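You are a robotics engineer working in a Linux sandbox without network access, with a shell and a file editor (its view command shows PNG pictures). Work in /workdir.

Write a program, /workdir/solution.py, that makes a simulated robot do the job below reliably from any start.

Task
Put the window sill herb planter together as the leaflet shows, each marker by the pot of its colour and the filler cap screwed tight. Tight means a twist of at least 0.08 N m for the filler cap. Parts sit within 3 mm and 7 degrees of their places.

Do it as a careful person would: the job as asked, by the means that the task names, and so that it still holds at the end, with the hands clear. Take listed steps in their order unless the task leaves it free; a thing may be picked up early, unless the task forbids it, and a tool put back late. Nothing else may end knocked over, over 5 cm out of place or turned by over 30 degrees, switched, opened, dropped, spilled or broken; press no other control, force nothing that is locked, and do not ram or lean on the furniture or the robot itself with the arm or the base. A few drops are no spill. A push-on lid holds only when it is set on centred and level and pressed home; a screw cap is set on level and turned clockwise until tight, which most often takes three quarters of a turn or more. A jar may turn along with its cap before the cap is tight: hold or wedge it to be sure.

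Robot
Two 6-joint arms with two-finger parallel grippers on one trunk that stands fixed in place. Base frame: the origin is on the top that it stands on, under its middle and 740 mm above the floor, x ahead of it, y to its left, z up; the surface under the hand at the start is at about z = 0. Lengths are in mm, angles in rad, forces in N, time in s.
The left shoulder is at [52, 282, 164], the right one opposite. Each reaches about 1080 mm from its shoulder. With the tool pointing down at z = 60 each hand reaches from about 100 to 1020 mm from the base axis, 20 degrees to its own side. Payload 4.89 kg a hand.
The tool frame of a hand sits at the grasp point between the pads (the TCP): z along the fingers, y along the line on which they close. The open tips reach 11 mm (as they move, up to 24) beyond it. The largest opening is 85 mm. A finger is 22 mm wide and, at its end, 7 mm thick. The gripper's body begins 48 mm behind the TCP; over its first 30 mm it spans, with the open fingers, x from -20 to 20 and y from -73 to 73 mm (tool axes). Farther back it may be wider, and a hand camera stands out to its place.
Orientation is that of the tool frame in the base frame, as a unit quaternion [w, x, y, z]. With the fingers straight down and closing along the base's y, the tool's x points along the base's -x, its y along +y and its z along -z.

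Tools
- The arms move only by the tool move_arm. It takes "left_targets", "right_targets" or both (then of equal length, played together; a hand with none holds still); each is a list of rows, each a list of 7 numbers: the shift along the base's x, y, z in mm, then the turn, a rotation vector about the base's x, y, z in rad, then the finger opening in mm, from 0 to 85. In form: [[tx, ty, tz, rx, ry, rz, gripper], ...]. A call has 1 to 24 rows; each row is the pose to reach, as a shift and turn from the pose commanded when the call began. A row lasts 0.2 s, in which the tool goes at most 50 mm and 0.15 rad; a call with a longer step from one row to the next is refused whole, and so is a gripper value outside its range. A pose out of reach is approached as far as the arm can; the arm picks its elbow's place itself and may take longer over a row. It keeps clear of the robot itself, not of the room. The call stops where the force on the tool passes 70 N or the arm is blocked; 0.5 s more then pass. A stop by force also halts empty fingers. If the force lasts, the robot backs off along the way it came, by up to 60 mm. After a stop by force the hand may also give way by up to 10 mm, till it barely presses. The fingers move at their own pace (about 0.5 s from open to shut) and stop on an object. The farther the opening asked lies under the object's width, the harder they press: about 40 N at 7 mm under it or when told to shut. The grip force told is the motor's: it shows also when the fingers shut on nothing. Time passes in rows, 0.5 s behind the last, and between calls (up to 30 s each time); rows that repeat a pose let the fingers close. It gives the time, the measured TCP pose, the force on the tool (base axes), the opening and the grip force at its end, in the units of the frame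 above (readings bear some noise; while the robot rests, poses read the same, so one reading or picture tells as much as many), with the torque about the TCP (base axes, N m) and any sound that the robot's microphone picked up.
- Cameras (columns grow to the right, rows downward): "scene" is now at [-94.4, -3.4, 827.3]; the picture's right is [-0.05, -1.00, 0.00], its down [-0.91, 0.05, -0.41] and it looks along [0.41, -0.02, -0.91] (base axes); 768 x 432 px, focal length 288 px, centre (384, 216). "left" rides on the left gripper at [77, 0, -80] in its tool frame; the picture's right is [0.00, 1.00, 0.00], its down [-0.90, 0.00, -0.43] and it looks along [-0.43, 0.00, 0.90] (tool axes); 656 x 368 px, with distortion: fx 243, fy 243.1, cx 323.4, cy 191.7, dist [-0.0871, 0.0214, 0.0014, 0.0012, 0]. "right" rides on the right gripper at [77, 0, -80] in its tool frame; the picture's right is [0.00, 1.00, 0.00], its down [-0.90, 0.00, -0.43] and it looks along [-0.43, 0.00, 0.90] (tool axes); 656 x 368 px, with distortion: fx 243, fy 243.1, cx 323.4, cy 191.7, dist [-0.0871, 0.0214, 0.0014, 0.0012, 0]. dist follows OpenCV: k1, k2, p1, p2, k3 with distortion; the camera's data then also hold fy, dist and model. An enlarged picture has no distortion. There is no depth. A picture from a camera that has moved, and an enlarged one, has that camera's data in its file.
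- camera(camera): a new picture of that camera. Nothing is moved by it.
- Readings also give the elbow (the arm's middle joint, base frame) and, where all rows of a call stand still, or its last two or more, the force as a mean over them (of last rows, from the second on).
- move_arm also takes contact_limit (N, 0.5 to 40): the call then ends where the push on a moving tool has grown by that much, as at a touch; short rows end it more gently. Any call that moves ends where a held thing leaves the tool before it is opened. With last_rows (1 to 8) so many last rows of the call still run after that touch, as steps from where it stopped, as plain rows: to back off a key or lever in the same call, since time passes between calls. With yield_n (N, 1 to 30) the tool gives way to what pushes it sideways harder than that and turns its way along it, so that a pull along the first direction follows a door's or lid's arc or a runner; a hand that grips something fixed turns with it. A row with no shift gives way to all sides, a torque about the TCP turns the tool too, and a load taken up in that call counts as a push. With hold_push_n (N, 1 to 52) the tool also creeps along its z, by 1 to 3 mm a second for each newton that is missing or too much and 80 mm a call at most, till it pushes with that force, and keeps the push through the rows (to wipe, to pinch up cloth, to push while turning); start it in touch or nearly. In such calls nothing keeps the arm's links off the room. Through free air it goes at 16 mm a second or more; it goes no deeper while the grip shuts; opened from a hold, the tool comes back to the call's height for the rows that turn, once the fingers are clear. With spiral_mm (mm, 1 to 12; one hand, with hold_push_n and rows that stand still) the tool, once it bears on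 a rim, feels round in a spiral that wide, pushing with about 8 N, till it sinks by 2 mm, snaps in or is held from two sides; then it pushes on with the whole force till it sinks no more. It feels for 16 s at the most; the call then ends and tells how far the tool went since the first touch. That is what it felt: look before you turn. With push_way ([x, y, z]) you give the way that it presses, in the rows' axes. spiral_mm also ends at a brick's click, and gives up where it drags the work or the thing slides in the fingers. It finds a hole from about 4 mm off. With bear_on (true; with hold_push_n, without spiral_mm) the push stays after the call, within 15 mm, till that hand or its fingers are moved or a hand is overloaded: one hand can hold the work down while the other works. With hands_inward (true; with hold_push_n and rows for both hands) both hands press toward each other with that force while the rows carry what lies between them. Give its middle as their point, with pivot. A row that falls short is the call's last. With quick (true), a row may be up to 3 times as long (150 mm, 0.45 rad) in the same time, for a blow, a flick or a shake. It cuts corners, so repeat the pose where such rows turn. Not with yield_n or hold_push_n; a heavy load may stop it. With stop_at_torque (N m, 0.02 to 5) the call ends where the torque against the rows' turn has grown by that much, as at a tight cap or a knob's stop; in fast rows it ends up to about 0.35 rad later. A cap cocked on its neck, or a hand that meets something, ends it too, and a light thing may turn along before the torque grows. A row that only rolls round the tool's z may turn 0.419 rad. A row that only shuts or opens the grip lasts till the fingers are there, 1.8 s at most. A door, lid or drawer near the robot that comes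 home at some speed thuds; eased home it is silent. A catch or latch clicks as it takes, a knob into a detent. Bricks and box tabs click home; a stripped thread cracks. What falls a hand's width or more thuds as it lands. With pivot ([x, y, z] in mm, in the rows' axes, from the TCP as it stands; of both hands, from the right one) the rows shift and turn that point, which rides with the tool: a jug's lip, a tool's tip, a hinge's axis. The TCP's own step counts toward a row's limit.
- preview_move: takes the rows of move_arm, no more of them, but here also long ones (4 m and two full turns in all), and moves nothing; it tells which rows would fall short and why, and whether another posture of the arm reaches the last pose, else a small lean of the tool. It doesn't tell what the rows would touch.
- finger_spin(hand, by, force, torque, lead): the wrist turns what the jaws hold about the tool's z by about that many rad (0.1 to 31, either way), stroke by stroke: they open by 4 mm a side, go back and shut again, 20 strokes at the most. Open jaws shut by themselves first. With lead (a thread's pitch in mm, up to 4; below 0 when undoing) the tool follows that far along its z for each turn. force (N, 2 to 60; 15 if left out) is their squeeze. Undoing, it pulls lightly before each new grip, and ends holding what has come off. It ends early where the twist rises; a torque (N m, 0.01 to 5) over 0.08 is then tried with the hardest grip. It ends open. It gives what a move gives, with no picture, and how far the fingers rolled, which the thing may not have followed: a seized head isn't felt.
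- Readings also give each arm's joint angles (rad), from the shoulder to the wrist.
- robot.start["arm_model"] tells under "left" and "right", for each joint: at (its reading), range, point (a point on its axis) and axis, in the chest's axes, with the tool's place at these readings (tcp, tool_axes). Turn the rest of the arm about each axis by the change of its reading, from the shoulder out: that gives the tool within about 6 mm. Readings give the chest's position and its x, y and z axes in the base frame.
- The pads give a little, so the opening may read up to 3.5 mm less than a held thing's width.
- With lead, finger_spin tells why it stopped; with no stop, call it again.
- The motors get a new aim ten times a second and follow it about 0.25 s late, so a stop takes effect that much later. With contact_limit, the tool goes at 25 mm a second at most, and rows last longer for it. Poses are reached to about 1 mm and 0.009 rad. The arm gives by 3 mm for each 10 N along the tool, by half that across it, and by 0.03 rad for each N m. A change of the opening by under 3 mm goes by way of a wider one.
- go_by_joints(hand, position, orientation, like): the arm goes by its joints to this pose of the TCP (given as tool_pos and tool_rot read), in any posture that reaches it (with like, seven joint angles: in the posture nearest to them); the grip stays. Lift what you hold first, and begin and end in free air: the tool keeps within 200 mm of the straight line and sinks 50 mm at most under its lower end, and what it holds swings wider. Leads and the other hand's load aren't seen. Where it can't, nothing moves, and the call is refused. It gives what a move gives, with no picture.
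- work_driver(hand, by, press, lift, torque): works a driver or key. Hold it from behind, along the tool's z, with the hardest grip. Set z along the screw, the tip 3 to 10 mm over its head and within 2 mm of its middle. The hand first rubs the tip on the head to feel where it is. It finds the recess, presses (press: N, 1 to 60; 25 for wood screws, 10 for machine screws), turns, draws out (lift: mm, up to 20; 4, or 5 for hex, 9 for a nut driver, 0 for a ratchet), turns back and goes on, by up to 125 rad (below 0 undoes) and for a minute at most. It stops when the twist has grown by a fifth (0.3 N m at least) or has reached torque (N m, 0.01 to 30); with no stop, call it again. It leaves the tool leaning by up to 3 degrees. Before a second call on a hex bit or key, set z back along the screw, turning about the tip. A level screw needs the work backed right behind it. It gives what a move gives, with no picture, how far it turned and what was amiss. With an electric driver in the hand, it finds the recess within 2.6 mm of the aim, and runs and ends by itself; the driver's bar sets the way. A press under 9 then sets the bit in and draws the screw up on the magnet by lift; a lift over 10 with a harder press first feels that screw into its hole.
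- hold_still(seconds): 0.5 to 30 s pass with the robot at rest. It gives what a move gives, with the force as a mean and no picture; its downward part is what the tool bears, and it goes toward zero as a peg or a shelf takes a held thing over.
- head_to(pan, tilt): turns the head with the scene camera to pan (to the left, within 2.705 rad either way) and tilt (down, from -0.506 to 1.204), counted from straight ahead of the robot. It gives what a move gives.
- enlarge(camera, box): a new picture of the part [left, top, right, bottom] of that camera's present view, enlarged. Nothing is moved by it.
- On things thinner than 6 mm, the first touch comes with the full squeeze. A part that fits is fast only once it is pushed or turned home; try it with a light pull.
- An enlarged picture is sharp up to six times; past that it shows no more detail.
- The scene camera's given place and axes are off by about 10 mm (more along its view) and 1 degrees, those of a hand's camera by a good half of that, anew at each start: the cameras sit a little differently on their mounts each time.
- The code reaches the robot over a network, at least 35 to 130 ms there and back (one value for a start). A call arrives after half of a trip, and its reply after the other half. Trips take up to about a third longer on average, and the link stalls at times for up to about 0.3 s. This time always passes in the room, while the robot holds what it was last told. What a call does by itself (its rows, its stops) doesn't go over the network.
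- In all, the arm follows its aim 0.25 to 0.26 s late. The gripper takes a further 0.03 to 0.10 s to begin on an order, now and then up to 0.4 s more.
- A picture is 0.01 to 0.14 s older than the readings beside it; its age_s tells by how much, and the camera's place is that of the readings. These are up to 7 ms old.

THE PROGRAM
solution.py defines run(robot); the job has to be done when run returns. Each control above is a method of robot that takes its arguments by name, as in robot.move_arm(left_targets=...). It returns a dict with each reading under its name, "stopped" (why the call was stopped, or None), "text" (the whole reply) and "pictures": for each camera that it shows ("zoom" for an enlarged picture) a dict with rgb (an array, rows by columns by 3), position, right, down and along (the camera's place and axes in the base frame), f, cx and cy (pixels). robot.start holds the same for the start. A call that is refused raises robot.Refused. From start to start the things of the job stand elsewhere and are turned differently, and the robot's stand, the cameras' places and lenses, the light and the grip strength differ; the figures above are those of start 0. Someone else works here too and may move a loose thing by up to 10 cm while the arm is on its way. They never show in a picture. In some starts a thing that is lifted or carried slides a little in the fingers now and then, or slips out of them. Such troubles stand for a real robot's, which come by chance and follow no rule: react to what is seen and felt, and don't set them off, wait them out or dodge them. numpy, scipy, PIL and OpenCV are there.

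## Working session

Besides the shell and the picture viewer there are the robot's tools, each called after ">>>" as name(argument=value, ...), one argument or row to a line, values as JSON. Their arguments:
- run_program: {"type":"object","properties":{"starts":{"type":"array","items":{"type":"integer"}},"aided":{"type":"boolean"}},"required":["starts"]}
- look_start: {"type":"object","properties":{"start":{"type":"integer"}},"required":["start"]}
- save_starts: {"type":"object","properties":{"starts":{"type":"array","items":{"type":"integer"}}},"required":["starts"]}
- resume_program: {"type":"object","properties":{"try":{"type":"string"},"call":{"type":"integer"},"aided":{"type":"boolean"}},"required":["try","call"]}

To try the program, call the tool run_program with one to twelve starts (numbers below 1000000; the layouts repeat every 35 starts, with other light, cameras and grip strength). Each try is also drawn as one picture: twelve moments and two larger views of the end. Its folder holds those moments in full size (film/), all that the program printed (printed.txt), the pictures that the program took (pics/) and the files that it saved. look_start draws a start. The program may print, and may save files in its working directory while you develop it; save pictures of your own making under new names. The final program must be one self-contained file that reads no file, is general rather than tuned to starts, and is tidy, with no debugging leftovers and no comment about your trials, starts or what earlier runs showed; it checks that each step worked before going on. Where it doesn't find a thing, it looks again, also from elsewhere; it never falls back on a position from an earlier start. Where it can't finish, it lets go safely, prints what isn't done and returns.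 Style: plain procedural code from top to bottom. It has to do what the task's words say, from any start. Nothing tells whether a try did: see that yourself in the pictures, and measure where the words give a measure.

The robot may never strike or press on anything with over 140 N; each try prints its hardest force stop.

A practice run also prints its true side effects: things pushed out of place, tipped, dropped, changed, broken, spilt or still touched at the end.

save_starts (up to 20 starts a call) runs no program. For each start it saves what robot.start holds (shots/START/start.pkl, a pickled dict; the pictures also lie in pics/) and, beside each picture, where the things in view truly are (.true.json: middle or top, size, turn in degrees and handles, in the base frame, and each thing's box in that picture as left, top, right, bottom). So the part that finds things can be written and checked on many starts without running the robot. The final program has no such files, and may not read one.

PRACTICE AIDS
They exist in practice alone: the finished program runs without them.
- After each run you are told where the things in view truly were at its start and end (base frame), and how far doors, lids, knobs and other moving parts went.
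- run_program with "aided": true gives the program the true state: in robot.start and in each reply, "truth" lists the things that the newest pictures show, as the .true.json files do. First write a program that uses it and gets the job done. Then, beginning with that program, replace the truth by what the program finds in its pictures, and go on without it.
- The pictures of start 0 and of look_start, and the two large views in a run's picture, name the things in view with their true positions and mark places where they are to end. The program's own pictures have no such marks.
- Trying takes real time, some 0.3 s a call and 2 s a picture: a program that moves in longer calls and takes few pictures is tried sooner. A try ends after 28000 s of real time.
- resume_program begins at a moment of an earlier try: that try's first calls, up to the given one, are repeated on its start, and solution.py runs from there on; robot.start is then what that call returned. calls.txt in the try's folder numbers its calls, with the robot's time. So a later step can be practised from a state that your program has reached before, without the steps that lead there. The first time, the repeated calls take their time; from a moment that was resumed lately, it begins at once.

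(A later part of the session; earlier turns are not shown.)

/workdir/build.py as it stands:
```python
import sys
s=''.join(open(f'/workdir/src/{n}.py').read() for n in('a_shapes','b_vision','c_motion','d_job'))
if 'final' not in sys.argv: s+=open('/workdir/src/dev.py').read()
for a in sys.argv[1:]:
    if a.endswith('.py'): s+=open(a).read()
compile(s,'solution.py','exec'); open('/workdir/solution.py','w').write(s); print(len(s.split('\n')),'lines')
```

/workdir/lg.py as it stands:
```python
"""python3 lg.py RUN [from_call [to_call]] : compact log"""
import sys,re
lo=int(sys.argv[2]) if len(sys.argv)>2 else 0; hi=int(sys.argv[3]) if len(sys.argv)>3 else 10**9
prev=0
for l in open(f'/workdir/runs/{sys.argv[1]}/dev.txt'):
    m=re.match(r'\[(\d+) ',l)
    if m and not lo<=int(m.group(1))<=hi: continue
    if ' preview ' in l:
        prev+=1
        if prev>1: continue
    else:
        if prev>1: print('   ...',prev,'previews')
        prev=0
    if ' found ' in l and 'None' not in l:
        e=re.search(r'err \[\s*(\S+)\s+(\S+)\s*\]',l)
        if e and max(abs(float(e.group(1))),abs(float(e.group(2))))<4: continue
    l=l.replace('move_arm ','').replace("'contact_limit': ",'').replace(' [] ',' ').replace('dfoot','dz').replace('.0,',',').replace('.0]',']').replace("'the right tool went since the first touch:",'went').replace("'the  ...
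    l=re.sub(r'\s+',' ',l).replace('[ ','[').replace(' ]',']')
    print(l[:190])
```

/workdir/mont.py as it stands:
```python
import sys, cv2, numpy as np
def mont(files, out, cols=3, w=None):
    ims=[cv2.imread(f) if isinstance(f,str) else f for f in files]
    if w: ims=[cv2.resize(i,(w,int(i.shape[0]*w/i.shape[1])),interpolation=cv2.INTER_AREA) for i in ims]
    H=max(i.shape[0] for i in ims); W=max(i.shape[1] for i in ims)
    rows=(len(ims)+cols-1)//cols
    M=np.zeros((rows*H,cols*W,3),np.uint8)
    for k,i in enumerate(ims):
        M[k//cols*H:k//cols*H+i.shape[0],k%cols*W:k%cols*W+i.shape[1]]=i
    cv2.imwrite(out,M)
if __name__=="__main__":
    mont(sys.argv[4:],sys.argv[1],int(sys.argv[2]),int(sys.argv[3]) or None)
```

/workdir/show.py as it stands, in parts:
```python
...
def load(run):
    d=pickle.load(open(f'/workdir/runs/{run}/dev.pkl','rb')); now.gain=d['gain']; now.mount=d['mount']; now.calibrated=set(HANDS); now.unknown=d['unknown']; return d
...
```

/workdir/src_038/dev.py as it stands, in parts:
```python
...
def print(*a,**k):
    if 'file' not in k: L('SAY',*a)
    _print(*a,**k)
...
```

```bash
cd /workdir; rm -rf src_038; cp -r src src_039; python3 an.py 039 | cut -c1-260 | head -70; ls runs/039_start20/film | head -40
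```

```text
== 039_start4
lid      [51 107s] SAY INJECT lid seat 
lid      [52 107s] r {} [440.2 -18. 209.] w 55.5 ['heard: thud'] 
lid      [53 110s] SAY lid: the lid left the fingers 
lid      [55 112s] look r lid FAIL [0.28] moved [-0.6 0.1 2.] err [-22.4 0.7] dz -2.5 dyaw 0.2 tilt 5.4/6 true [426, -10, 76] # 21 
lid      [57 114s] look r lid FAIL [0.17] moved [-0.8 -0.7 0.2] err [-22.6 -0.1] dz -6.2 dyaw 0.3 tilt 5.2/6 true [426, -10, 76] # 22 
lid      [59 117s] look r lid FAIL [0.23] moved [-1.2 -1.9 4.4] err [-23. -1.3] dz -3.9 dyaw 0.4 tilt 5.6/6 true [426, -10, 76] # 23 
lid      [73 146s] found lid err [-0.1 -5.] dz -1.1 dyaw -0.1 tilt 5.5/6 true [426, -10, 76] 
lid      [76 167s] look r lid OK [0.99] moved [1. 4.7 -3.6] err [0.9 -0.1] dz 0.5 dyaw 0.2 tilt 5.6/6 true [426, -10, 76] # 30 
lid      [78 168s] look r lid OK [0.92] moved [0.2 0. -0.1] err [1.1 -0.1] dz 0.4 dyaw 0.2 tilt 5.6/6 true [426, -10, 76] # 31 
lid      [84 175s] hold lid [0.85] w 30.5 moved [1. -0.4 0.1] err [0.6 -0.8] dz 0.9 dyaw 0.3 tilt 5.6/6 true [427, -10, 107] # 32 
cap      [100 193s] look r cap FAIL [0.04] moved [5.3 13.5 0.] err [-30.6 -71.4] dz -0.0 tilt 0.0/0 true [300, -114, 8] # 37 
cap      [100 193s] SAY cap: the cap is no longer where it was seen 
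cap      [131 261s] r {spiral} [382.4 -122.6 105.9] w 30.6 [went [0.3, 0.2, -5.6]'
chives p [305 575s] hold chives pot [0.42, 0.4, 0.42, 0.18, 0.07, 0.09, 0.35, 0.85, 0.47, 0.73, 0.38, 0.72] w 44.3 moved [2.9 -3.9 0.5] err [0.4 -1.3] dz -0.1 tilt 0.8/0 true [416
== 039_start5
lid      [37 69s] found cup err [-1.9 4.9] dz -0.0 tilt 0.0/0 true [108, 235, 30] 
cap      [80 137s] r {spiral} [404. -126.6 105.] w 30.9 [went [-0.9, 0.5, -5.6]'
cup      [199 358s] look l cup OK [0.87] moved [1.1 -5. -0.] err [-0.9 -0.1] dz -0.0 tilt 0.0/0 true [108, 235, 30] # 56 
== 039_start13
lid      [48 92s] SAY INJECT lid carry 
lid      [50 95s] r {} [213.5 20.3 320.4] w 55.9 ['heard: thud'] 
lid      [51 97s] SAY lid: the lid left the fingers 
lid      [54 103s] look r lid FAIL [0.42] moved [0.5 -1.1 -5.4] err [118.2 -33.] dz 52.5 dyaw -173.6 tilt 0.4/0 true [211, 34, 13] # 19 
lid      [56 105s] look r lid FAIL [0.41] moved [0.7 -0.9 -6.1] err [118.4 -32.9] dz 52.0 dyaw -173.6 tilt 0.4/0 true [211, 34, 13] # 20 
lid      [58 108s] look r lid FAIL [0.42] moved [1.1 -0.1 -6.3] err [118.8 -32.1] dz 52.1 dyaw -173.9 tilt 0.3/0 true [211, 34, 13] # 21 
basil ma [408 619s] hold basil marker [0.86] w 33.8 moved [2.4 -0.1 -2.1] err [1.7 0.3] dz -1.9 dyaw 0.2 tilt 4.1/0 true [292, 106, 121] # 106 
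== 039_start20
lid      [24 43s] found lid err [10.5 2.7] dz -0.0 dyaw -0.1 tilt 0.0/0 true [165, 4, 13] 
00_0s.png
01_24s.png
02_44s.png
03_66s.png
04_108s.png
05_129s.png
06_195s.png
07_248s.png
08_307s.png
09_380s.png
10_449s.png
11_537s.png
```

View /workdir/runs/039_start20/film.png

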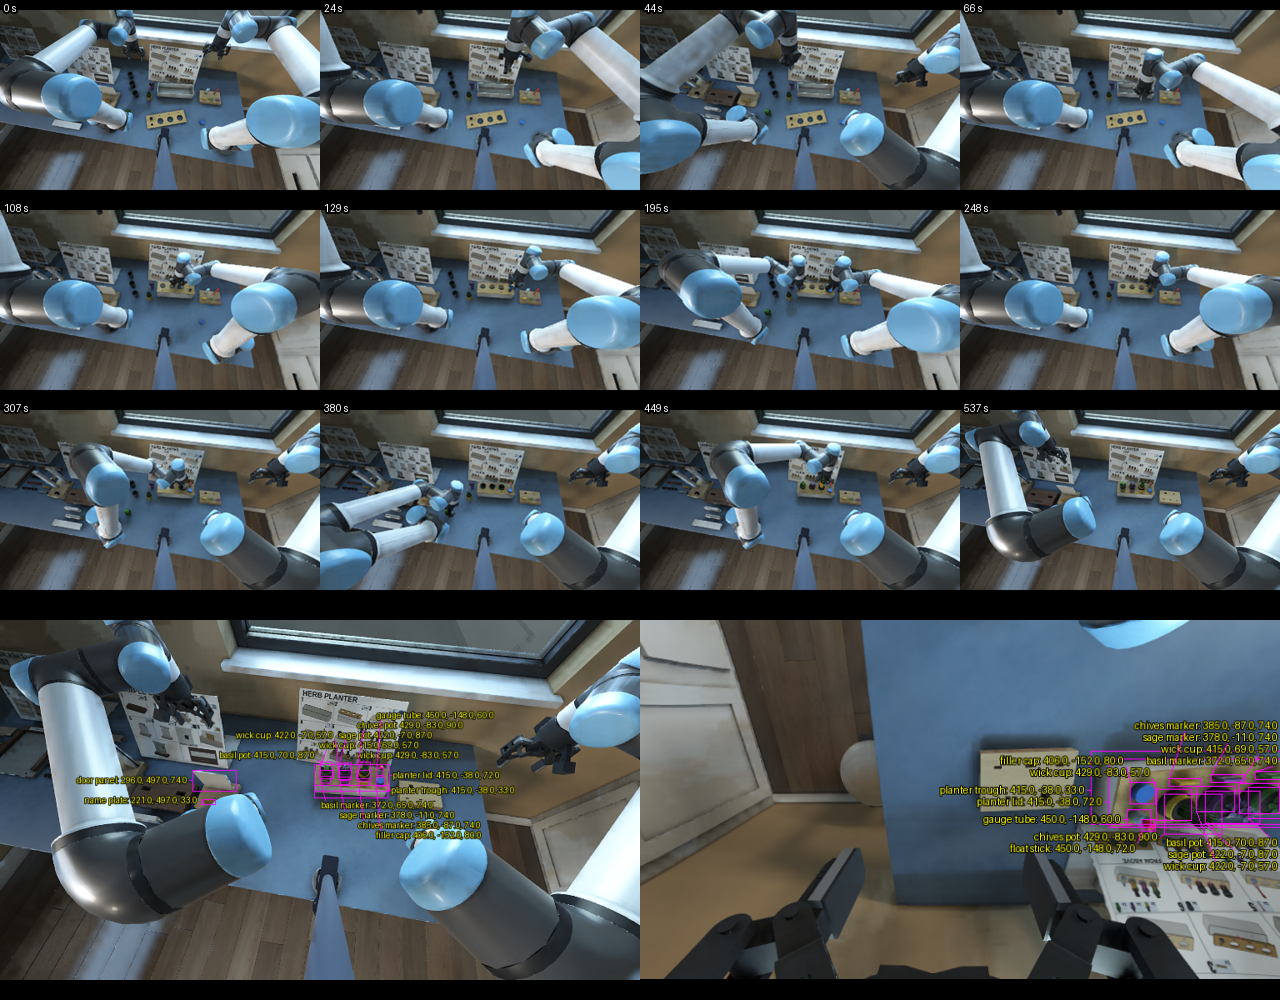

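```bash
cd /workdir; python3 unused.py | grep -v shadows; python3 build.py final; grep -n "truth\|DEV\|open(\|pickle" solution.py; python3 -m pyflakes solution.py 2>&1 | head; md5sum solution.py; cp solution.py final_040.py
```

```text
unused top ['run']
1629 lines
python3.13: No module named pyflakes
cd881d0affb7eb7f8fbe35605c623f97  solution.py
```

>>> run_program(
  starts=[25,26,27,28,29],
)

```text
start 25: the program ran to its end; ended at 707 s after 660 calls; force stops 0; side effects: none; picture: runs/040_start25/film.png
truly, at the start (base frame, mm): planter trough middle [397.0, -15.0, 33.0], turned -108.0 degrees; planter lid middle [176.0, 85.0, 13.0], turned -99.0 degrees; wick cup middle [426.0, 233.0, 30.0], turned -108.0 degrees; basil pot middle [278.0, 356.0, 51.0], turned 6.0 degrees; basil marker middle [375.0, -296.0, 30.0], turned -86.0 degrees; sage pot middle [310.0, 193.0, 51.0], turned -64.0 degrees; sage marker middle [379.0, -351.0, 30.0], turned -86.0 degrees; wick cup middle [457.0, 348.0, 30.0], turned 139.0 degrees; chives pot middle [358.0, 337.0, 54.0], turned 161.0 degrees; chives marker middle [371.0, -241.0, 30.0], turned -86.0 degrees; gauge tube middle [433.0, -257.0, 49.0], turned -86.0 degrees; float stick middle [438.0, -326.0, 56.0], turned -86.0 degrees; filler cap middle [305.0, -226.0, 8.0], turned -152.0 degrees; door panel middle [296.0, 497.0, 74.0], turned -90.0 degrees; parts holder middle [405.0, -294.0, 14.0], turned -86.0 degrees; panel holder middle [261.0, 497.0, 14.0], turned -90.0 degrees
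truly, at the end (base frame, mm): planter trough middle [398.0, -14.0, 33.0], turned -108.0 degrees; planter lid middle [398.0, -13.0, 72.0], turned -108.0 degrees; wick cup middle [393.0, -59.0, 57.0], turned -144.0 degrees; basil pot middle [440.0, 85.0, 87.0], turned -142.0 degrees; basil marker middle [398.0, 98.0, 74.0], turned -108.0 degrees; wick cup middle [440.0, 85.0, 57.0], turned 72.0 degrees; sage pot middle [417.0, 12.0, 87.0], turned -119.0 degrees; sage marker middle [375.0, 26.0, 74.0], turned -108.0 degrees; wick cup middle [417.0, 13.0, 57.0], turned 26.0 degrees; chives pot middle [394.0, -60.0, 90.0], turned 82.0 degrees; chives marker middle [351.0, -46.0, 74.0], turned -108.0 degrees; gauge tube middle [388.0, -128.0, 60.0], turned -112.0 degrees; float stick middle [387.0, -128.0, 72.0], turned -88.0 degrees; filler cap middle [345.0, -115.0, 80.0], turned -162.0 degrees; door panel middle [296.0, 497.0, 74.0], turned -90.0 degrees; name plate middle [221.0, 497.0, 33.0], turned -90.0 degrees
cup: the cup does not go in
cup: the cup does not go in
cup: the cup does not go in
cup: the cup does not go in
cup: the cup does not go in
cup: the cup does not go in
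cup: the cup does not go in
The planter is put together.

start 26: the program ran to its end; ended at 581 s after 483 calls; force stops 0; side effects: none; picture: runs/040_start26/film.png
truly, at the start (base frame, mm): planter trough middle [413.0, -37.0, 33.0], turned -88.0 degrees; planter lid middle [197.0, -7.0, 13.0], turned 73.0 degrees; wick cup middle [206.0, 230.0, 30.0], turned 148.0 degrees; basil pot middle [410.0, 359.0, 51.0], turned 118.0 degrees; basil marker middle [442.0, -334.0, 30.0], turned -78.0 degrees; wick cup middle [314.0, 267.0, 30.0], turned 167.0 degrees; sage pot middle [395.0, 228.0, 51.0], turned -42.0 degrees; sage marker middle [454.0, -388.0, 30.0], turned -78.0 degrees; wick cup middle [79.0, 227.0, 30.0], turned -134.0 degrees; chives pot middle [492.0, 280.0, 54.0], turned 154.0 degrees; chives marker middle [431.0, -280.0, 30.0], turned -78.0 degrees; gauge tube middle [494.0, -288.0, 49.0], turned -78.0 degrees; float stick middle [508.0, -356.0, 56.0], turned -78.0 degrees; filler cap middle [262.0, -220.0, 8.0], turned 115.0 degrees; leaflet middle [623.0, 3.0, 133.0], turned -92.0 degrees; parts holder middle [472.0, -328.0, 14.0], turned -78.0 degrees
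truly, at the end (base frame, mm): planter trough middle [413.0, -36.0, 33.0], turned -88.0 degrees; planter lid middle [413.0, -36.0, 72.0], turned -88.0 degrees; wick cup middle [422.0, -6.0, 57.0], turned 32.0 degrees; basil pot middle [419.0, 70.0, 87.0], turned 124.0 degrees; basil marker middle [376.0, 68.0, 74.0], turned -88.0 degrees; wick cup middle [425.0, -82.0, 57.0], turned 136.0 degrees; sage pot middle [422.0, -7.0, 87.0], turned -71.0 degrees; sage marker middle [378.0, -7.0, 74.0], turned -88.0 degrees; wick cup middle [419.0, 70.0, 57.0], turned 16.0 degrees; chives pot middle [425.0, -83.0, 90.0], turned 113.0 degrees; chives marker middle [381.0, -83.0, 74.0], turned -88.0 degrees; gauge tube middle [443.0, -148.0, 60.0], turned -48.0 degrees; float stick middle [443.0, -148.0, 72.0], turned -69.0 degrees; filler cap middle [399.0, -150.0, 80.0], turned 112.0 degrees; door panel middle [296.0, 497.0, 74.0], turned -90.0 degrees; name plate middle [221.0, 497.0, 33.0], turned -90.0 degrees
The planter is put together.

start 27: the program ran to its end; ended at 577 s after 480 calls; force stops 0; side effects: none; picture: runs/040_start27/film.png
truly, at the start (base frame, mm): planter trough middle [418.0, -23.0, 33.0], turned -93.0 degrees; planter lid middle [272.0, -68.0, 13.0], turned 95.0 degrees; wick cup middle [141.0, 133.0, 30.0], turned -10.0 degrees; basil pot middle [287.0, 342.0, 51.0], turned 130.0 degrees; basil marker middle [319.0, -337.0, 30.0], turned -79.0 degrees; sage pot middle [241.0, 171.0, 51.0], turned -143.0 degrees; sage marker middle [329.0, -391.0, 30.0], turned -79.0 degrees; wick cup middle [331.0, 252.0, 30.0], turned 21.0 degrees; chives pot middle [455.0, 185.0, 54.0], turned -121.0 degrees; chives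 marker middle [309.0, -283.0, 30.0], turned -79.0 degrees; gauge tube middle [372.0, -292.0, 49.0], turned -79.0 degrees; float stick middle [385.0, -361.0, 56.0], turned -79.0 degrees; filler cap middle [129.0, -255.0, 8.0], turned 55.0 degrees; leaflet middle [621.0, 94.0, 133.0], turned -89.0 degrees; door panel middle [296.0, 497.0, 74.0], turned -90.0 degrees; parts holder middle [349.0, -332.0, 14.0], turned -79.0 degrees
truly, at the end (base frame, mm): planter trough middle [418.0, -23.0, 33.0], turned -93.0 degrees; planter lid middle [418.0, -23.0, 72.0], turned -93.0 degrees; wick cup middle [429.0, 7.0, 57.0], turned -13.0 degrees; basil pot middle [433.0, 82.0, 87.0], turned 30.0 degrees; basil marker middle [390.0, 85.0, 74.0], turned -93.0 degrees; wick cup middle [433.0, 83.0, 57.0], turned 56.0 degrees; sage pot middle [429.0, 6.0, 87.0], turned -170.0 degrees; sage marker middle [386.0, 9.0, 74.0], turned -93.0 degrees; wick cup middle [425.0, -70.0, 57.0], turned -12.0 degrees; chives pot middle [425.0, -70.0, 90.0], turned -106.0 degrees; chives marker middle [381.0, -67.0, 74.0], turned -93.0 degrees; gauge tube middle [436.0, -137.0, 60.0], turned -61.0 degrees; float stick middle [435.0, -137.0, 72.0], turned -63.0 degrees; filler cap middle [393.0, -135.0, 80.0], turned 12.0 degrees; door panel middle [296.0, 497.0, 74.0], turned -90.0 degrees; name plate middle [221.0, 497.0, 33.0], turned -90.0 degrees
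The planter is put together.

start 28: the program ran to its end; ended at 598 s after 537 calls; force stops 0; side effects: none; picture: runs/040_start28/film.png
truly, at the start (base frame, mm): planter trough middle [411.0, 10.0, 33.0], turned -80.0 degrees; planter lid middle [137.0, 56.0, 13.0], turned 96.0 degrees; basil pot middle [556.0, 293.0, 51.0], turned 68.0 degrees; basil marker middle [286.0, -298.0, 30.0], turned -106.0 degrees; wick cup middle [448.0, 341.0, 30.0], turned -123.0 degrees; sage pot middle [288.0, 120.0, 51.0], turned -179.0 degrees; sage marker middle [272.0, -351.0, 30.0], turned -106.0 degrees; wick cup middle [253.0, 348.0, 30.0], turned 88.0 degrees; chives pot middle [384.0, 246.0, 54.0], turned -25.0 degrees; chives marker middle [301.0, -245.0, 30.0], turned -106.0 degrees; gauge tube middle [354.0, -281.0, 49.0], turned -106.0 degrees; float stick middle [335.0, -348.0, 56.0], turned -106.0 degrees; filler cap middle [263.0, -92.0, 8.0], turned -118.0 degrees; leaflet middle [621.0, 22.0, 133.0], turned -87.0 degrees; door panel middle [296.0, 497.0, 74.0], turned -90.0 degrees; leaflet middle [505.0, 722.0, 133.0], turned -90.0 degrees
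truly, at the end (base frame, mm): planter trough middle [412.0, 9.0, 33.0], turned -80.0 degrees; planter lid middle [412.0, 8.0, 72.0], turned -80.0 degrees; wick cup middle [403.0, 114.0, 57.0], turned -73.0 degrees; basil pot middle [403.0, 114.0, 87.0], turned 160.0 degrees; basil marker middle [361.0, 106.0, 74.0], turned -80.0 degrees; wick cup middle [429.0, -36.0, 57.0], turned -149.0 degrees; sage pot middle [416.0, 39.0, 87.0], turned 169.0 degrees; sage marker middle [373.0, 31.0, 74.0], turned -80.0 degrees; wick cup middle [416.0, 39.0, 57.0], turned -92.0 degrees; chives pot middle [428.0, -35.0, 90.0], turned -48.0 degrees; chives marker middle [386.0, -43.0, 74.0], turned -80.0 degrees; gauge tube middle [456.0, -98.0, 60.0], turned -123.0 degrees; float stick middle [456.0, -98.0, 72.0], turned -81.0 degrees; filler cap middle [413.0, -107.0, 80.0], turned -151.0 degrees; door panel middle [296.0, 497.0, 74.0], turned -90.0 degrees; name plate middle [221.0, 497.0, 33.0], turned -90.0 degrees
The planter is put together.

start 29: the program ran to its end; ended at 600 s after 497 calls; force stops 0; side effects: none; picture: runs/040_start29/film.png
truly, at the start (base frame, mm): planter trough middle [369.0, 45.0, 33.0], turned -94.0 degrees; planter lid middle [160.0, 13.0, 13.0], turned 93.0 degrees; basil pot middle [332.0, 402.0, 51.0], turned -167.0 degrees; basil marker middle [294.0, -282.0, 30.0], turned -104.0 degrees; wick cup middle [215.0, 290.0, 30.0], turned -90.0 degrees; sage pot middle [244.0, 216.0, 51.0], turned 134.0 degrees; sage marker middle [281.0, -335.0, 30.0], turned -104.0 degrees; wick cup middle [400.0, 271.0, 30.0], turned 101.0 degrees; chives pot middle [294.0, 324.0, 54.0], turned -143.0 degrees; chives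 marker middle [307.0, -229.0, 30.0], turned -104.0 degrees; gauge tube middle [361.0, -262.0, 49.0], turned -104.0 degrees; float stick middle [344.0, -330.0, 56.0], turned -104.0 degrees; filler cap middle [203.0, -235.0, 8.0], turned -77.0 degrees; leaflet middle [557.0, 3.0, 133.0], turned -87.0 degrees; door panel middle [246.0, 547.0, 74.0], turned -90.0 degrees; panel holder middle [211.0, 547.0, 14.0], turned -90.0 degrees
truly, at the end (base frame, mm): planter trough middle [370.0, 45.0, 33.0], turned -94.0 degrees; planter lid middle [370.0, 45.0, 72.0], turned -94.0 degrees; wick cup middle [388.0, 149.0, 57.0], turned 164.0 degrees; basil pot middle [388.0, 149.0, 87.0], turned 164.0 degrees; basil marker middle [345.0, 152.0, 74.0], turned -94.0 degrees; wick cup middle [382.0, 73.0, 57.0], turned 65.0 degrees; sage pot middle [382.0, 73.0, 87.0], turned 101.0 degrees; sage marker middle [339.0, 77.0, 74.0], turned -94.0 degrees; wick cup middle [378.0, -2.0, 57.0], turned 34.0 degrees; chives pot middle [378.0, -2.0, 90.0], turned 165.0 degrees; chives marker middle [333.0, 1.0, 74.0], turned -94.0 degrees; gauge tube middle [387.0, -70.0, 60.0], turned -135.0 degrees; float stick middle [386.0, -70.0, 72.0], turned -95.0 degrees; filler cap middle [344.0, -67.0, 80.0], turned -102.0 degrees; door panel middle [246.0, 547.0, 74.0], turned -90.0 degrees; panel holder middle [211.0, 547.0, 14.0], turned -90.0 degrees
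The planter is put together.
```

```bash
cd /workdir; ls runs/040_start25/pics | wc -l; ls runs/040_start25/pics | sed -n '60,200p' | grep png | tr '\n' ' '; awk '{print}' runs/040_start25/calls.txt | grep -v preview | sed -n '130,330p' | awk '{printf "%s:%s:%s ", $1,$2,substr($4,1,1)}'
```

```text
294
123_zoom.png 124_zoom.png 132_zoom.png 139_zoom.png 158_zoom.png 159_zoom.png 165_zoom.png 167_zoom.png 176_zoom.png 177_zoom.png 190_zoom.png 191_zoom.png 197_zoom.png 199_zoom.png 207_zoom.png 208_zoom.png 218_zoom.png 219_zoom.png 226_zoom.png 229_zoom.png 239_zoom.png 240_zoom.png 254_zoom.png 255_zoom.png 260_zoom.png 262_zoom.png 271_zoom.png 272_zoom.png 283_zoom.png 284_zoom.png 298_zoom.png 300_zoom.png 310_zoom.png 311_zoom.png 318_zoom.png 319_zoom.png 327_zoom.png 328_zoom.png 336_zoom.png 337_zoom.png 344_zoom.png 345_zoom.png 352_zoom.png 353_zoom.png 361_zoom.png 362_zoom.png 369_zoom.png 370_zoom.png 378_zoom.png 379_zoom.png 386_zoom.png 387_zoom.png 396_zoom.png 397_zoom.png 404_zoom.png 405_zoom.png 412_zoom.png 413_zoom.png 421_zoom.png 422_zoom.png 431_zoom.png 432_zoom.png 439_zoom.png 440_zoom.png 448_zoom.png 449_zoom.png 456_zoom.png 457_zoom.png 464_zoom.png 465_zoom.png 472_zoom.png 180:264.2:e 181:264.4:e 182:265.2:m 183:266.9:m 184:271.9:m 185:273.0:m 186:274.8:m 189:276.2:m 190:276.2:e 191:276.3:e 193:281.2:m 197:283.9:m 198:284.0:e 199:285.1:m 200:285.9:m 201:286.0:e 202:288.1:m 203:288.9:m 204:290.1:m 205:291.5:m 209:294.6:m 210:294.7:e 211:294.8:e 212:295.8:m 213:296.6:m 214:298.4:m 215:299.2:m 216:300.0:m 217:303.0:m 218:304.1:m 219:305.3:m 220:306.9:m 223:308.8:m 224:308.9:e 225:309.0:e 229:313.5:m 230:313.5:e 231:314.8:m 232:314.9:e 233:317.1:m 234:318.8:m 235:320.1:m 239:324.9:m 240:324.9:e 241:325.3:e 242:326.2:m 243:327.9:m 244:331.0:m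 245:332.1:m 246:333.2:m 247:334.8:m 250:337.2:m 251:337.2:e 252:337.5:e 265:342.4:m 266:342.5:e 267:343.6:m 268:343.7:e 269:346.1:m 270:347.8:m 271:349.1:m 275:354.3:m 276:355.9:m 277:355.9:e 278:357.6:e 279:359.0:m 280:360.5:m 281:361.3:m 284:363.4:m 285:363.5:e 286:364.8:e 287:365.6:m 288:366.4:m 289:367.8:m 290:368.5:m 293:370.7:m 294:370.8:e 295:371.9:e 296:372.7:m 297:374.0:m 298:374.9:m 301:377.1:m 302:377.1:e 303:378.2:e 304:379.1:m 305:380.4:m 306:381.2:m 309:383.3:m 310:383.4:e 311:384.6:e 312:385.4:m 313:386.9:m 314:387.8:m 317:390.3:m 318:390.4:e 319:391.5:e 320:392.3:m 321:393.6:m 322:394.4:m 325:396.6:m 326:396.7:e 327:397.7:e 328:398.5:m 329:399.9:m 330:400.6:m 333:402.8:m 334:402.9:e 335:403.9:e 336:404.7:m 337:405.5:m 338:406.9:m 339:407.6:m 342:409.8:m 343:409.9:e 344:411.0:e 345:411.8:m 346:413.1:m 347:413.9:m 350:416.0:m 351:416.1:e 352:417.5:e 353:418.3:m 354:419.1:m 355:420.4:m 356:421.2:m 359:423.5:m 360:423.6:e 361:424.6:e 362:425.5:m 363:426.8:m 364:427.6:m 367:429.9:m 368:430.0:e 369:431.1:e 370:432.0:m 371:433.4:m 372:434.1:m 375:436.3:m 376:436.4:e 377:437.7:e 378:438.5:m 379:439.9:m 380:440.7:m 383:442.9:m 384:442.9:e 385:444.1:e 386:444.9:m 387:445.7:m 388:446.5:m 389:447.8:m 390:448.6:m 393:450.7:m 394:450.8:e 395:451.8:e 396:452.6:m 397:453.9:m 398:454.7:m 401:456.8:m 402:456.9:e 403:457.9:e 404:458.7:m 405:460.0:m 406:460.8:m 409:463.1:m 410:463.1:e 411:464.5:e 412:465.3:m 413:466.6:m 414:467.4:m 417:469.6:m 418:469.7:e 419:470.8:e 420:471.6:m 421:472.9:m 422:473.7:m 425:475.9:m 426:475.9:e 427:476.9:e 428:477.9:m 429:479.5:m 430:480.2:m 433:482.4:m 434:482.5:e 435:483.4:e 436:484.2:m 437:485.8:m 438:486.6:m 441:488.9:m 442:489.0:e 443:490.1:e 444:490.9:m 445:491.7:m 446:493.1:m 447:493.9:m 450:496.1:m 451:496.2:e 452:497.9:e 453:498.7:m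 454:500.2:m 455:501.0:m 458:503.2:m 
```

View /workdir/runs/040_start25/film.png

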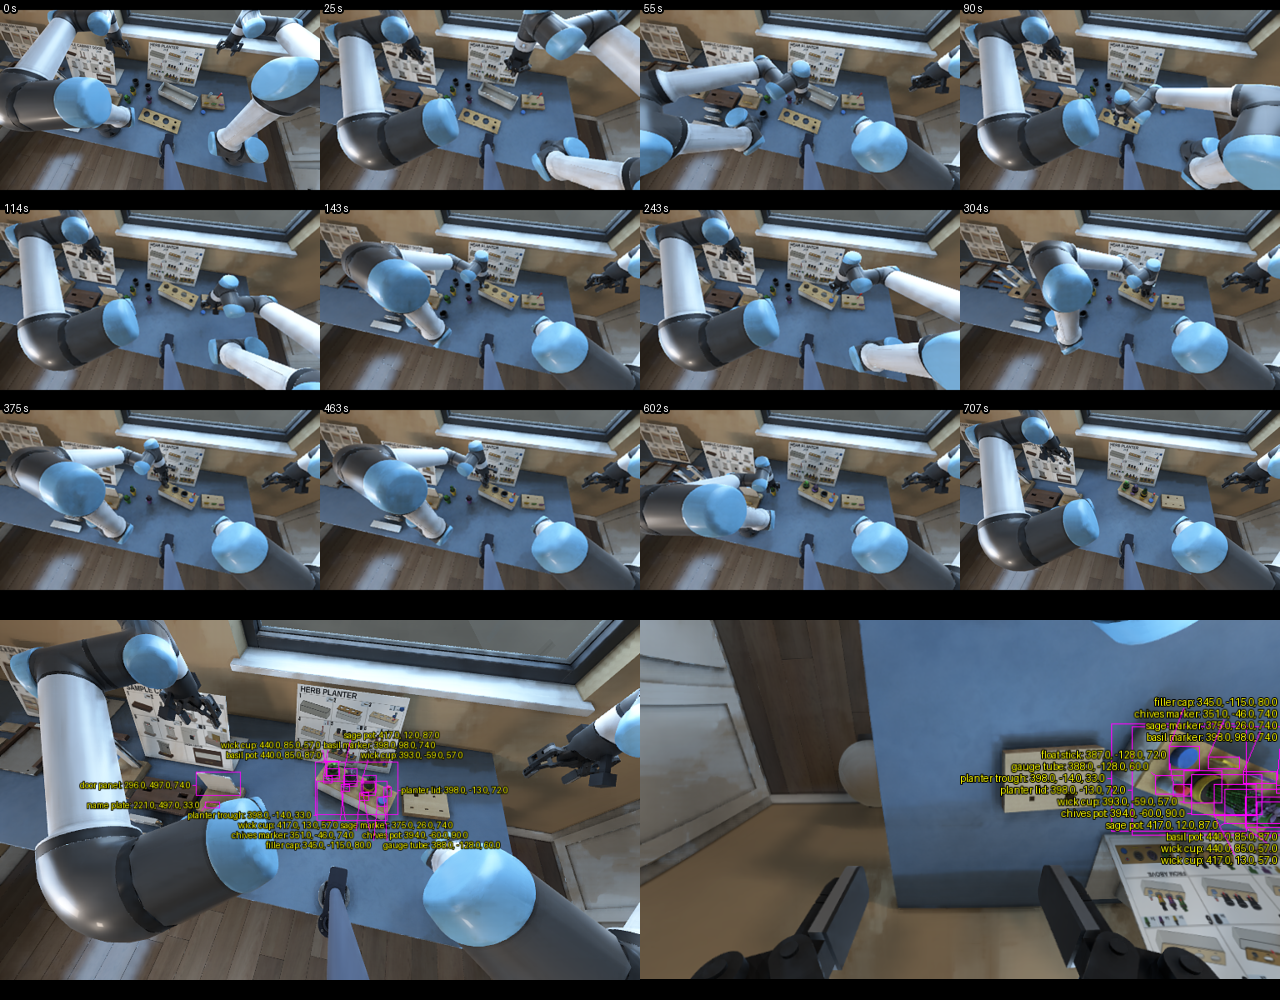

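```bash
cd /workdir; python3 - <<'EOF'
import cv2,json,numpy as np
from mont import mont
ims=[]
for n in (298,300,310,311,318,319,456,457,464,465,472,473):
    try:
        im=cv2.imread(f'runs/040_start25/pics/{n}_zoom.png'); j=json.load(open(f'runs/040_start25/pics/{n}_zoom.json'))
        print(n,np.round(j['position'],1),np.round(j['along'],2),np.round(j['right'],2))
        cv2.putText(im,str(n),(4,20),0,.7,(255,255,255),2); ims.append(im)
    except Exception as e: print(n,e)
ims.append(cv2.imread('runs/040_start25/film/08_375s.png'))
mont(ims,'v/m.png',4,390)
EOF
ls runs/040_start25/film; ls runs/040_start25/pics | grep png | tail -62 | head -20 | tr '\n' ' '
```

```text
298 [163.2 336.1 244.5] [-0.21  0.27 -0.94] [ 0.8   0.61 -0.01]
300 [163.5 336.8 205.2] [-0.21  0.27 -0.94] [ 0.8   0.61 -0.01]
310 [439.1  93.5 272.8] [-0.01 -0.35 -0.94] [-1.    0.05 -0.01]
311 [439.1  93.4 272.8] [-0.01 -0.35 -0.94] [-1.    0.05 -0.01]
318 [439.   56.8 254.7] [ 0.01 -0.03 -1.  ] [-1.    0.05 -0.01]
319 [439.   56.7 254.7] [ 0.01 -0.02 -1.  ] [-1.    0.05 -0.01]
456 [437.8  34.1 243.7] [ 0.01  0.15 -0.99] [-1.    0.06 -0.  ]
457 [437.8  34.1 243.6] [ 0.01  0.15 -0.99] [-1.    0.06 -0.  ]
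464 [437.7  34.1 242.3] [ 0.02  0.16 -0.99] [-1.    0.06 -0.01]
465 [437.6  34.  242.1] [ 0.02  0.16 -0.99] [-1.    0.06 -0.01]
472 [437.1  48.5 255.1] [ 0.01  0.01 -1.  ] [-1.    0.05 -0.01]
473 [437.2  48.5 255.1] [ 0.01  0.01 -1.  ] [-1.    0.05 -0.01]
00_0s.png
01_25s.png
02_55s.png
03_90s.png
04_114s.png
05_143s.png
06_243s.png
07_304s.png
08_375s.png
09_463s.png
10_602s.png
11_707s.png
412_zoom.png 413_zoom.png 421_zoom.png 422_zoom.png 431_zoom.png 432_zoom.png 439_zoom.png 440_zoom.png 448_zoom.png 449_zoom.png 456_zoom.png 457_zoom.png 464_zoom.png 465_zoom.png 472_zoom.png 473_zoom.png 481_zoom.png 482_zoom.png 490_zoom.png 491_zoom.png 
```

View /workdir/v/m.png

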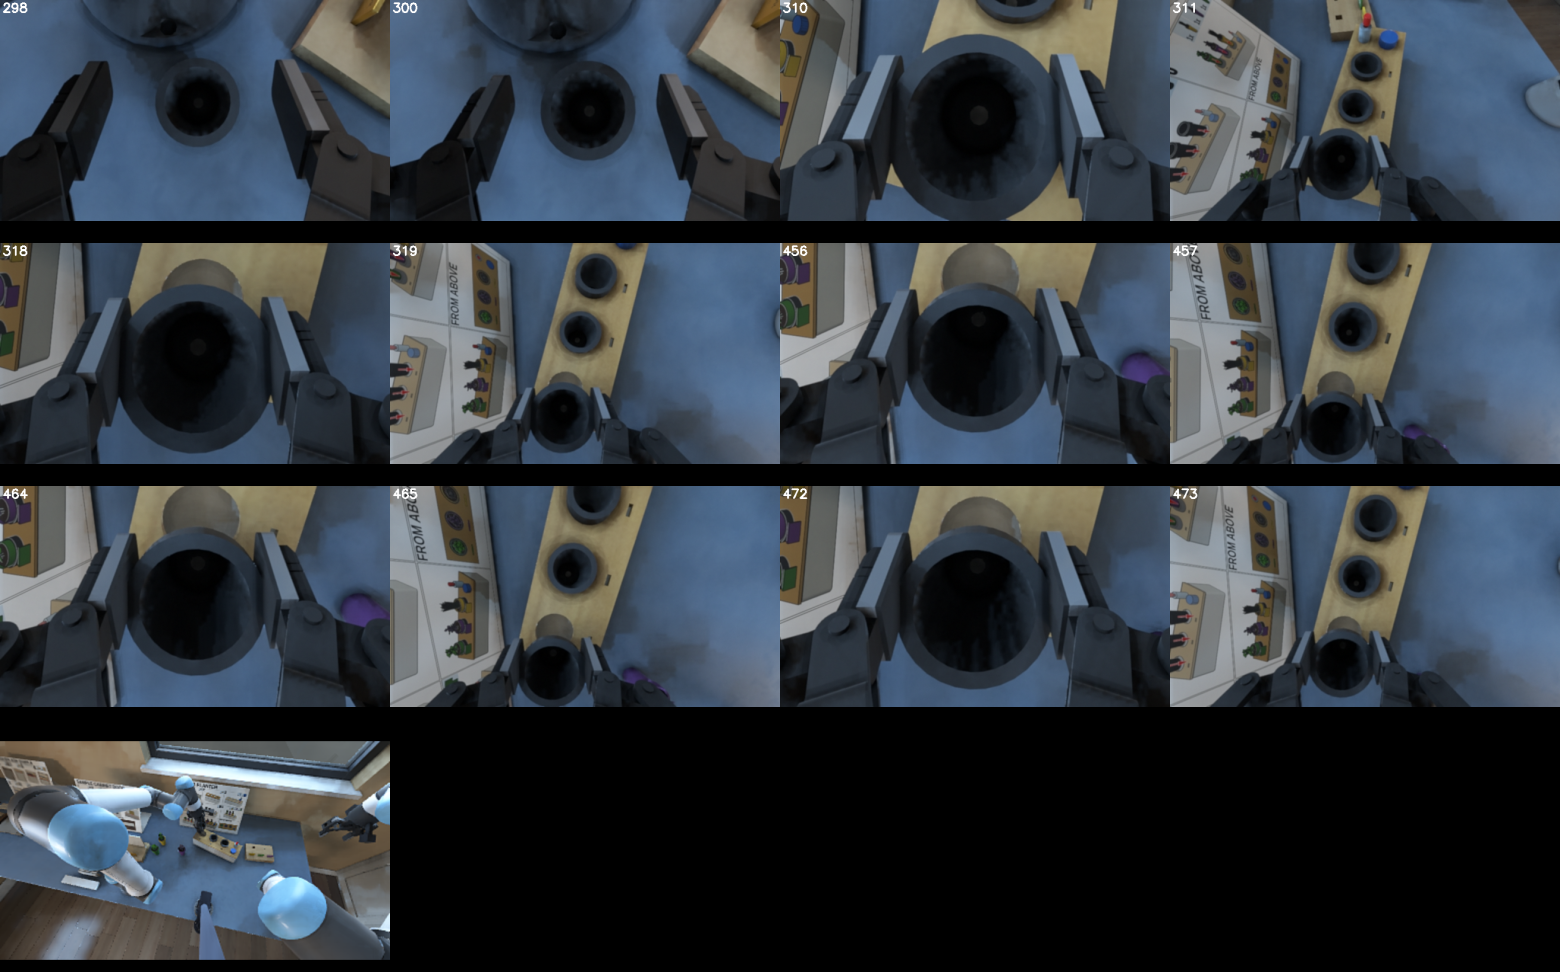

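```bash
cd /workdir; python3 build.py
```

```text
1713 lines
```

>>> run_program(
  starts=[25],
  aided=true,
)

```text
start 25: the program ran to its end; ended at 561 s after 467 calls; force stops 0; side effects: none; picture: runs/041_start25/film.png
truly, at the start (base frame, mm): planter trough middle [397.0, -15.0, 33.0], turned -108.0 degrees; planter lid middle [176.0, 85.0, 13.0], turned -99.0 degrees; wick cup middle [426.0, 233.0, 30.0], turned -108.0 degrees; basil pot middle [278.0, 356.0, 51.0], turned 6.0 degrees; basil marker middle [375.0, -296.0, 30.0], turned -86.0 degrees; sage pot middle [310.0, 193.0, 51.0], turned -64.0 degrees; sage marker middle [379.0, -351.0, 30.0], turned -86.0 degrees; wick cup middle [457.0, 348.0, 30.0], turned 139.0 degrees; chives pot middle [358.0, 337.0, 54.0], turned 161.0 degrees; chives marker middle [371.0, -241.0, 30.0], turned -86.0 degrees; gauge tube middle [433.0, -257.0, 49.0], turned -86.0 degrees; float stick middle [438.0, -326.0, 56.0], turned -86.0 degrees; filler cap middle [305.0, -226.0, 8.0], turned -152.0 degrees; door panel middle [296.0, 497.0, 74.0], turned -90.0 degrees; parts holder middle [405.0, -294.0, 14.0], turned -86.0 degrees; panel holder middle [261.0, 497.0, 14.0], turned -90.0 degrees
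truly, at the end (base frame, mm): planter trough middle [397.0, -15.0, 33.0], turned -108.0 degrees; planter lid middle [398.0, -14.0, 72.0], turned -108.0 degrees; wick cup middle [393.0, -61.0, 57.0], turned -145.0 degrees; basil pot middle [440.0, 83.0, 87.0], turned 110.0 degrees; basil marker middle [399.0, 97.0, 74.0], turned -108.0 degrees; wick cup middle [440.0, 83.0, 57.0], turned 72.0 degrees; sage pot middle [417.0, 11.0, 87.0], turned -119.0 degrees; sage marker middle [375.0, 24.0, 74.0], turned -108.0 degrees; wick cup middle [417.0, 12.0, 57.0], turned 26.0 degrees; chives pot middle [393.0, -60.0, 90.0], turned 83.0 degrees; chives marker middle [351.0, -47.0, 74.0], turned -108.0 degrees; gauge tube middle [386.0, -130.0, 60.0], turned -143.0 degrees; float stick middle [386.0, -130.0, 72.0], turned -88.0 degrees; filler cap middle [345.0, -116.0, 80.0], turned -158.0 degrees; door panel middle [296.0, 497.0, 74.0], turned -90.0 degrees; name plate middle [221.0, 497.0, 33.0], turned -90.0 degrees
The planter is put together.
```

```bash
cd /workdir; ls src; grep -v preview runs/041_start25/dev.txt | awk '/INSTALL cup/{n++} n==3' | head -16 | cut -c1-200; cat > solution.py <<'EOF'
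import numpy as np
def run(robot):
    r = robot.enlarge(camera="left", box=[0, 0, 656, 368])
    print(r["left_tool_pos"], r["left_tool_rot"], r["left_width"])
    for t in r["truth"]:
        if t["name"] == "wick cup" and t["centre"][2] > 70:
            print(t)
EOF
sed -n '296,320p' runs/040_start25/calls.txt | tr '\n' ';'; cat runs/040_start25/pics/310_zoom.json | head -c 600
```

```text
a_shapes.py
b_vision.py
c_motion.py
d_job.py
dev.py
[178 338s] INSTALL cup
[178 338s]  plan cup [157.2 342.6  -0. ] left (0, 0, 52) yaw 306 lean 0.8
[180 344s]   look l cup OK [0.7] moved [ 0.9  1.2 -0. ] err [-0.9  0.8] dfoot -0.0 tilt 0.0/0 true [159.0, 343.0, 30.0] # 56
[183 346s]   look l cup OK [0.68] moved [ 0.2 -0.2 -0. ] err [-0.7  0.7] dfoot -0.0 tilt 0.0/0 true [159.0, 343.0, 30.0] # 57
[186 348s]     move_arm l {'contact_limit': 5} [161.8 339.   57.2] w 68.3 F [0.4, 0.2, 0.0] [] 
[188 353s]   gripped 50.1 23.5
[191 360s]   hold cup [0.6, 0.6, 0.6, 0.61, 0.61, 0.32, 0.61, 0.42, 0.61, 0.58, 0.55, 0.55] w 50.1 moved [-0.2 -0.2 -1.1] err [-0.2 -0.1] dfoot -1.2 tilt 1.1/0 true [440.0, 84.0, 134.0] # 58
[192 360s]   look l lid OK [0.9] moved [-0.6  0.  -0. ] err [-0.2  0.3] dfoot -0.0 dyaw -0.2 tilt 0.0/0 true [397.0, -15.0, 72.0] # 59
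[192 360s]   goal [439.8  87.7  86.8] yaw 87
[194 363s]     move_arm l {'contact_limit': 4} [439.8  87.2 133.2] w 50.1 F [-0.8, -0.6, -0.4] [] 
[195 365s]     move_arm l {'contact_limit': 4} [439.6  86.8  94.6] w 50.1 F [0.2, 0.2, 0.8] [] TOUCH
[196 368s]     move_arm l {'contact_limit': 7} [439.6  87.   94.6] w 50.1 F [-0.6, 0.2, 0.9] [] TOUCH
[201 378s]   look l lid OK [0.88] moved [ 0.8  0.7 -0. ] err [0.6 0.9] dfoot -0.0 dyaw -0.1 tilt 0.0/0 true [397.0, -15.0, 72.0] # 60
[202 378s]   look l cup OK [0.7] moved [-0.3 -0.5 -2.2] err [ 0.2 -0.1] dfoot -1.3 tilt 0.5/0 true [440.0, 83.0, 57.0] # 61
[202 378s] INSTALL basil pot
[202 378s]  plan basil pot [278.1 351.9   0. ] left (0, 0, 57) yaw -17 lean 0.26
296 372.7 s move_arm;297 374.0 s move_arm;298 374.9 s move_arm;299 375.0 s preview_move;300 375.1 s preview_move;301 377.1 s move_arm;302 377.1 s enlarge;303 378.2 s enlarge;304 379.1 s move_arm;305 380.4 s move_arm;306 381.2 s move_arm;307 381.3 s preview_move;308 381.3 s preview_move;309 383.3 s move_arm;310 383.4 s enlarge;311 384.6 s enlarge;312 385.4 s move_arm;313 386.9 s move_arm;314 387.8 s move_arm;315 387.9 s preview_move;316 388.0 s preview_move;317 390.3 s move_arm;318 390.4 s enlarge;319 391.5 s enlarge;320 392.3 s move_arm;{"position": [439.1, 93.5, 272.8], "right": [-0.9988, 0.0488, -0.0113], "down": [0.0497, 0.9364, -0.3475], "along": [-0.0064, -0.3477, -0.9376], "f": 623.4, "cx": 345.7, "cy": -18.9, "age_s": 0.027}
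```

>>> resume_program(
  try="040_start25",
  call=277,
  aided=true,
)

```text
start 25: the program crashed; ended at 356 s after 1 calls; force stops 0; side effects: hp cup1 is still touched; picture: runs/042_start25/film.png
truly, at the start (base frame, mm): planter trough middle [397.0, -15.0, 33.0], turned -108.0 degrees; planter lid middle [176.0, 85.0, 13.0], turned -99.0 degrees; wick cup middle [426.0, 233.0, 30.0], turned -108.0 degrees; basil pot middle [278.0, 356.0, 51.0], turned 6.0 degrees; basil marker middle [375.0, -296.0, 30.0], turned -86.0 degrees; sage pot middle [310.0, 193.0, 51.0], turned -64.0 degrees; sage marker middle [379.0, -351.0, 30.0], turned -86.0 degrees; wick cup middle [457.0, 348.0, 30.0], turned 139.0 degrees; chives pot middle [358.0, 337.0, 54.0], turned 161.0 degrees; chives marker middle [371.0, -241.0, 30.0], turned -86.0 degrees; gauge tube middle [433.0, -257.0, 49.0], turned -86.0 degrees; float stick middle [438.0, -326.0, 56.0], turned -86.0 degrees; filler cap middle [305.0, -226.0, 8.0], turned -152.0 degrees; door panel middle [296.0, 497.0, 74.0], turned -90.0 degrees; parts holder middle [405.0, -294.0, 14.0], turned -86.0 degrees; panel holder middle [261.0, 497.0, 14.0], turned -90.0 degrees
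truly, at the end (base frame, mm): planter trough middle [398.0, -15.0, 33.0], turned -108.0 degrees; planter lid middle [398.0, -15.0, 72.0], turned -108.0 degrees; wick cup middle [393.0, -62.0, 57.0], turned -145.0 degrees; basil pot middle [278.0, 356.0, 51.0], turned 6.0 degrees; basil marker middle [375.0, -296.0, 30.0], turned -86.0 degrees; wick cup middle [441.0, 87.0, 132.0], turned 72.0 degrees; sage pot middle [310.0, 193.0, 51.0], turned -64.0 degrees; sage marker middle [379.0, -351.0, 30.0], turned -86.0 degrees; wick cup middle [417.0, 10.0, 57.0], turned 26.0 degrees; chives pot middle [358.0, 337.0, 54.0], turned 161.0 degrees; chives marker middle [371.0, -241.0, 30.0], turned -86.0 degrees; gauge tube middle [388.0, -130.0, 60.0], turned -112.0 degrees; float stick middle [387.0, -131.0, 72.0], turned -87.0 degrees; filler cap middle [346.0, -117.0, 80.0], turned -162.0 degrees; leaflet middle [627.0, 61.0, 133.0], turned -90.0 degrees; parts holder middle [405.0, -294.0, 14.0], turned -86.0 degrees
Traceback (most recent call last):
  File "solution.py", line 4, in run
    print(r["left_tool_pos"], r["left_tool_rot"], r["left_width"])
          ~^^^^^^^^^^^^^^^^^
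KeyError: 'left_tool_pos'
```

>>> resume_program(
  try="040_start25",
  call=285,
  aided=true,
)

```text
start 25: the program crashed; ended at 364 s after 1 calls; force stops 0; side effects: hp cup1 is still touched; picture: runs/043_start25/film.png
truly, at the start (base frame, mm): planter trough middle [397.0, -15.0, 33.0], turned -108.0 degrees; planter lid middle [176.0, 85.0, 13.0], turned -99.0 degrees; wick cup middle [426.0, 233.0, 30.0], turned -108.0 degrees; basil pot middle [278.0, 356.0, 51.0], turned 6.0 degrees; basil marker middle [375.0, -296.0, 30.0], turned -86.0 degrees; sage pot middle [310.0, 193.0, 51.0], turned -64.0 degrees; sage marker middle [379.0, -351.0, 30.0], turned -86.0 degrees; wick cup middle [457.0, 348.0, 30.0], turned 139.0 degrees; chives pot middle [358.0, 337.0, 54.0], turned 161.0 degrees; chives marker middle [371.0, -241.0, 30.0], turned -86.0 degrees; gauge tube middle [433.0, -257.0, 49.0], turned -86.0 degrees; float stick middle [438.0, -326.0, 56.0], turned -86.0 degrees; filler cap middle [305.0, -226.0, 8.0], turned -152.0 degrees; door panel middle [296.0, 497.0, 74.0], turned -90.0 degrees; parts holder middle [405.0, -294.0, 14.0], turned -86.0 degrees; panel holder middle [261.0, 497.0, 14.0], turned -90.0 degrees
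truly, at the end (base frame, mm): planter trough middle [398.0, -15.0, 33.0], turned -108.0 degrees; planter lid middle [398.0, -15.0, 72.0], turned -108.0 degrees; wick cup middle [393.0, -62.0, 57.0], turned -145.0 degrees; basil pot middle [278.0, 356.0, 51.0], turned 6.0 degrees; basil marker middle [375.0, -296.0, 30.0], turned -86.0 degrees; wick cup middle [442.0, 96.0, 120.0], turned 72.0 degrees; sage pot middle [310.0, 193.0, 51.0], turned -64.0 degrees; sage marker middle [379.0, -351.0, 30.0], turned -86.0 degrees; wick cup middle [417.0, 10.0, 57.0], turned 26.0 degrees; chives pot middle [358.0, 337.0, 54.0], turned 161.0 degrees; chives marker middle [371.0, -241.0, 30.0], turned -86.0 degrees; gauge tube middle [388.0, -130.0, 60.0], turned -112.0 degrees; float stick middle [387.0, -131.0, 72.0], turned -87.0 degrees; filler cap middle [346.0, -117.0, 80.0], turned -162.0 degrees; leaflet middle [627.0, 61.0, 133.0], turned -90.0 degrees; parts holder middle [405.0, -294.0, 14.0], turned -86.0 degrees
Traceback (most recent call last):
  File "solution.py", line 4, in run
    print(r["left_tool_pos"], r["left_tool_rot"], r["left_width"])
          ~^^^^^^^^^^^^^^^^^
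KeyError: 'left_tool_pos'
```

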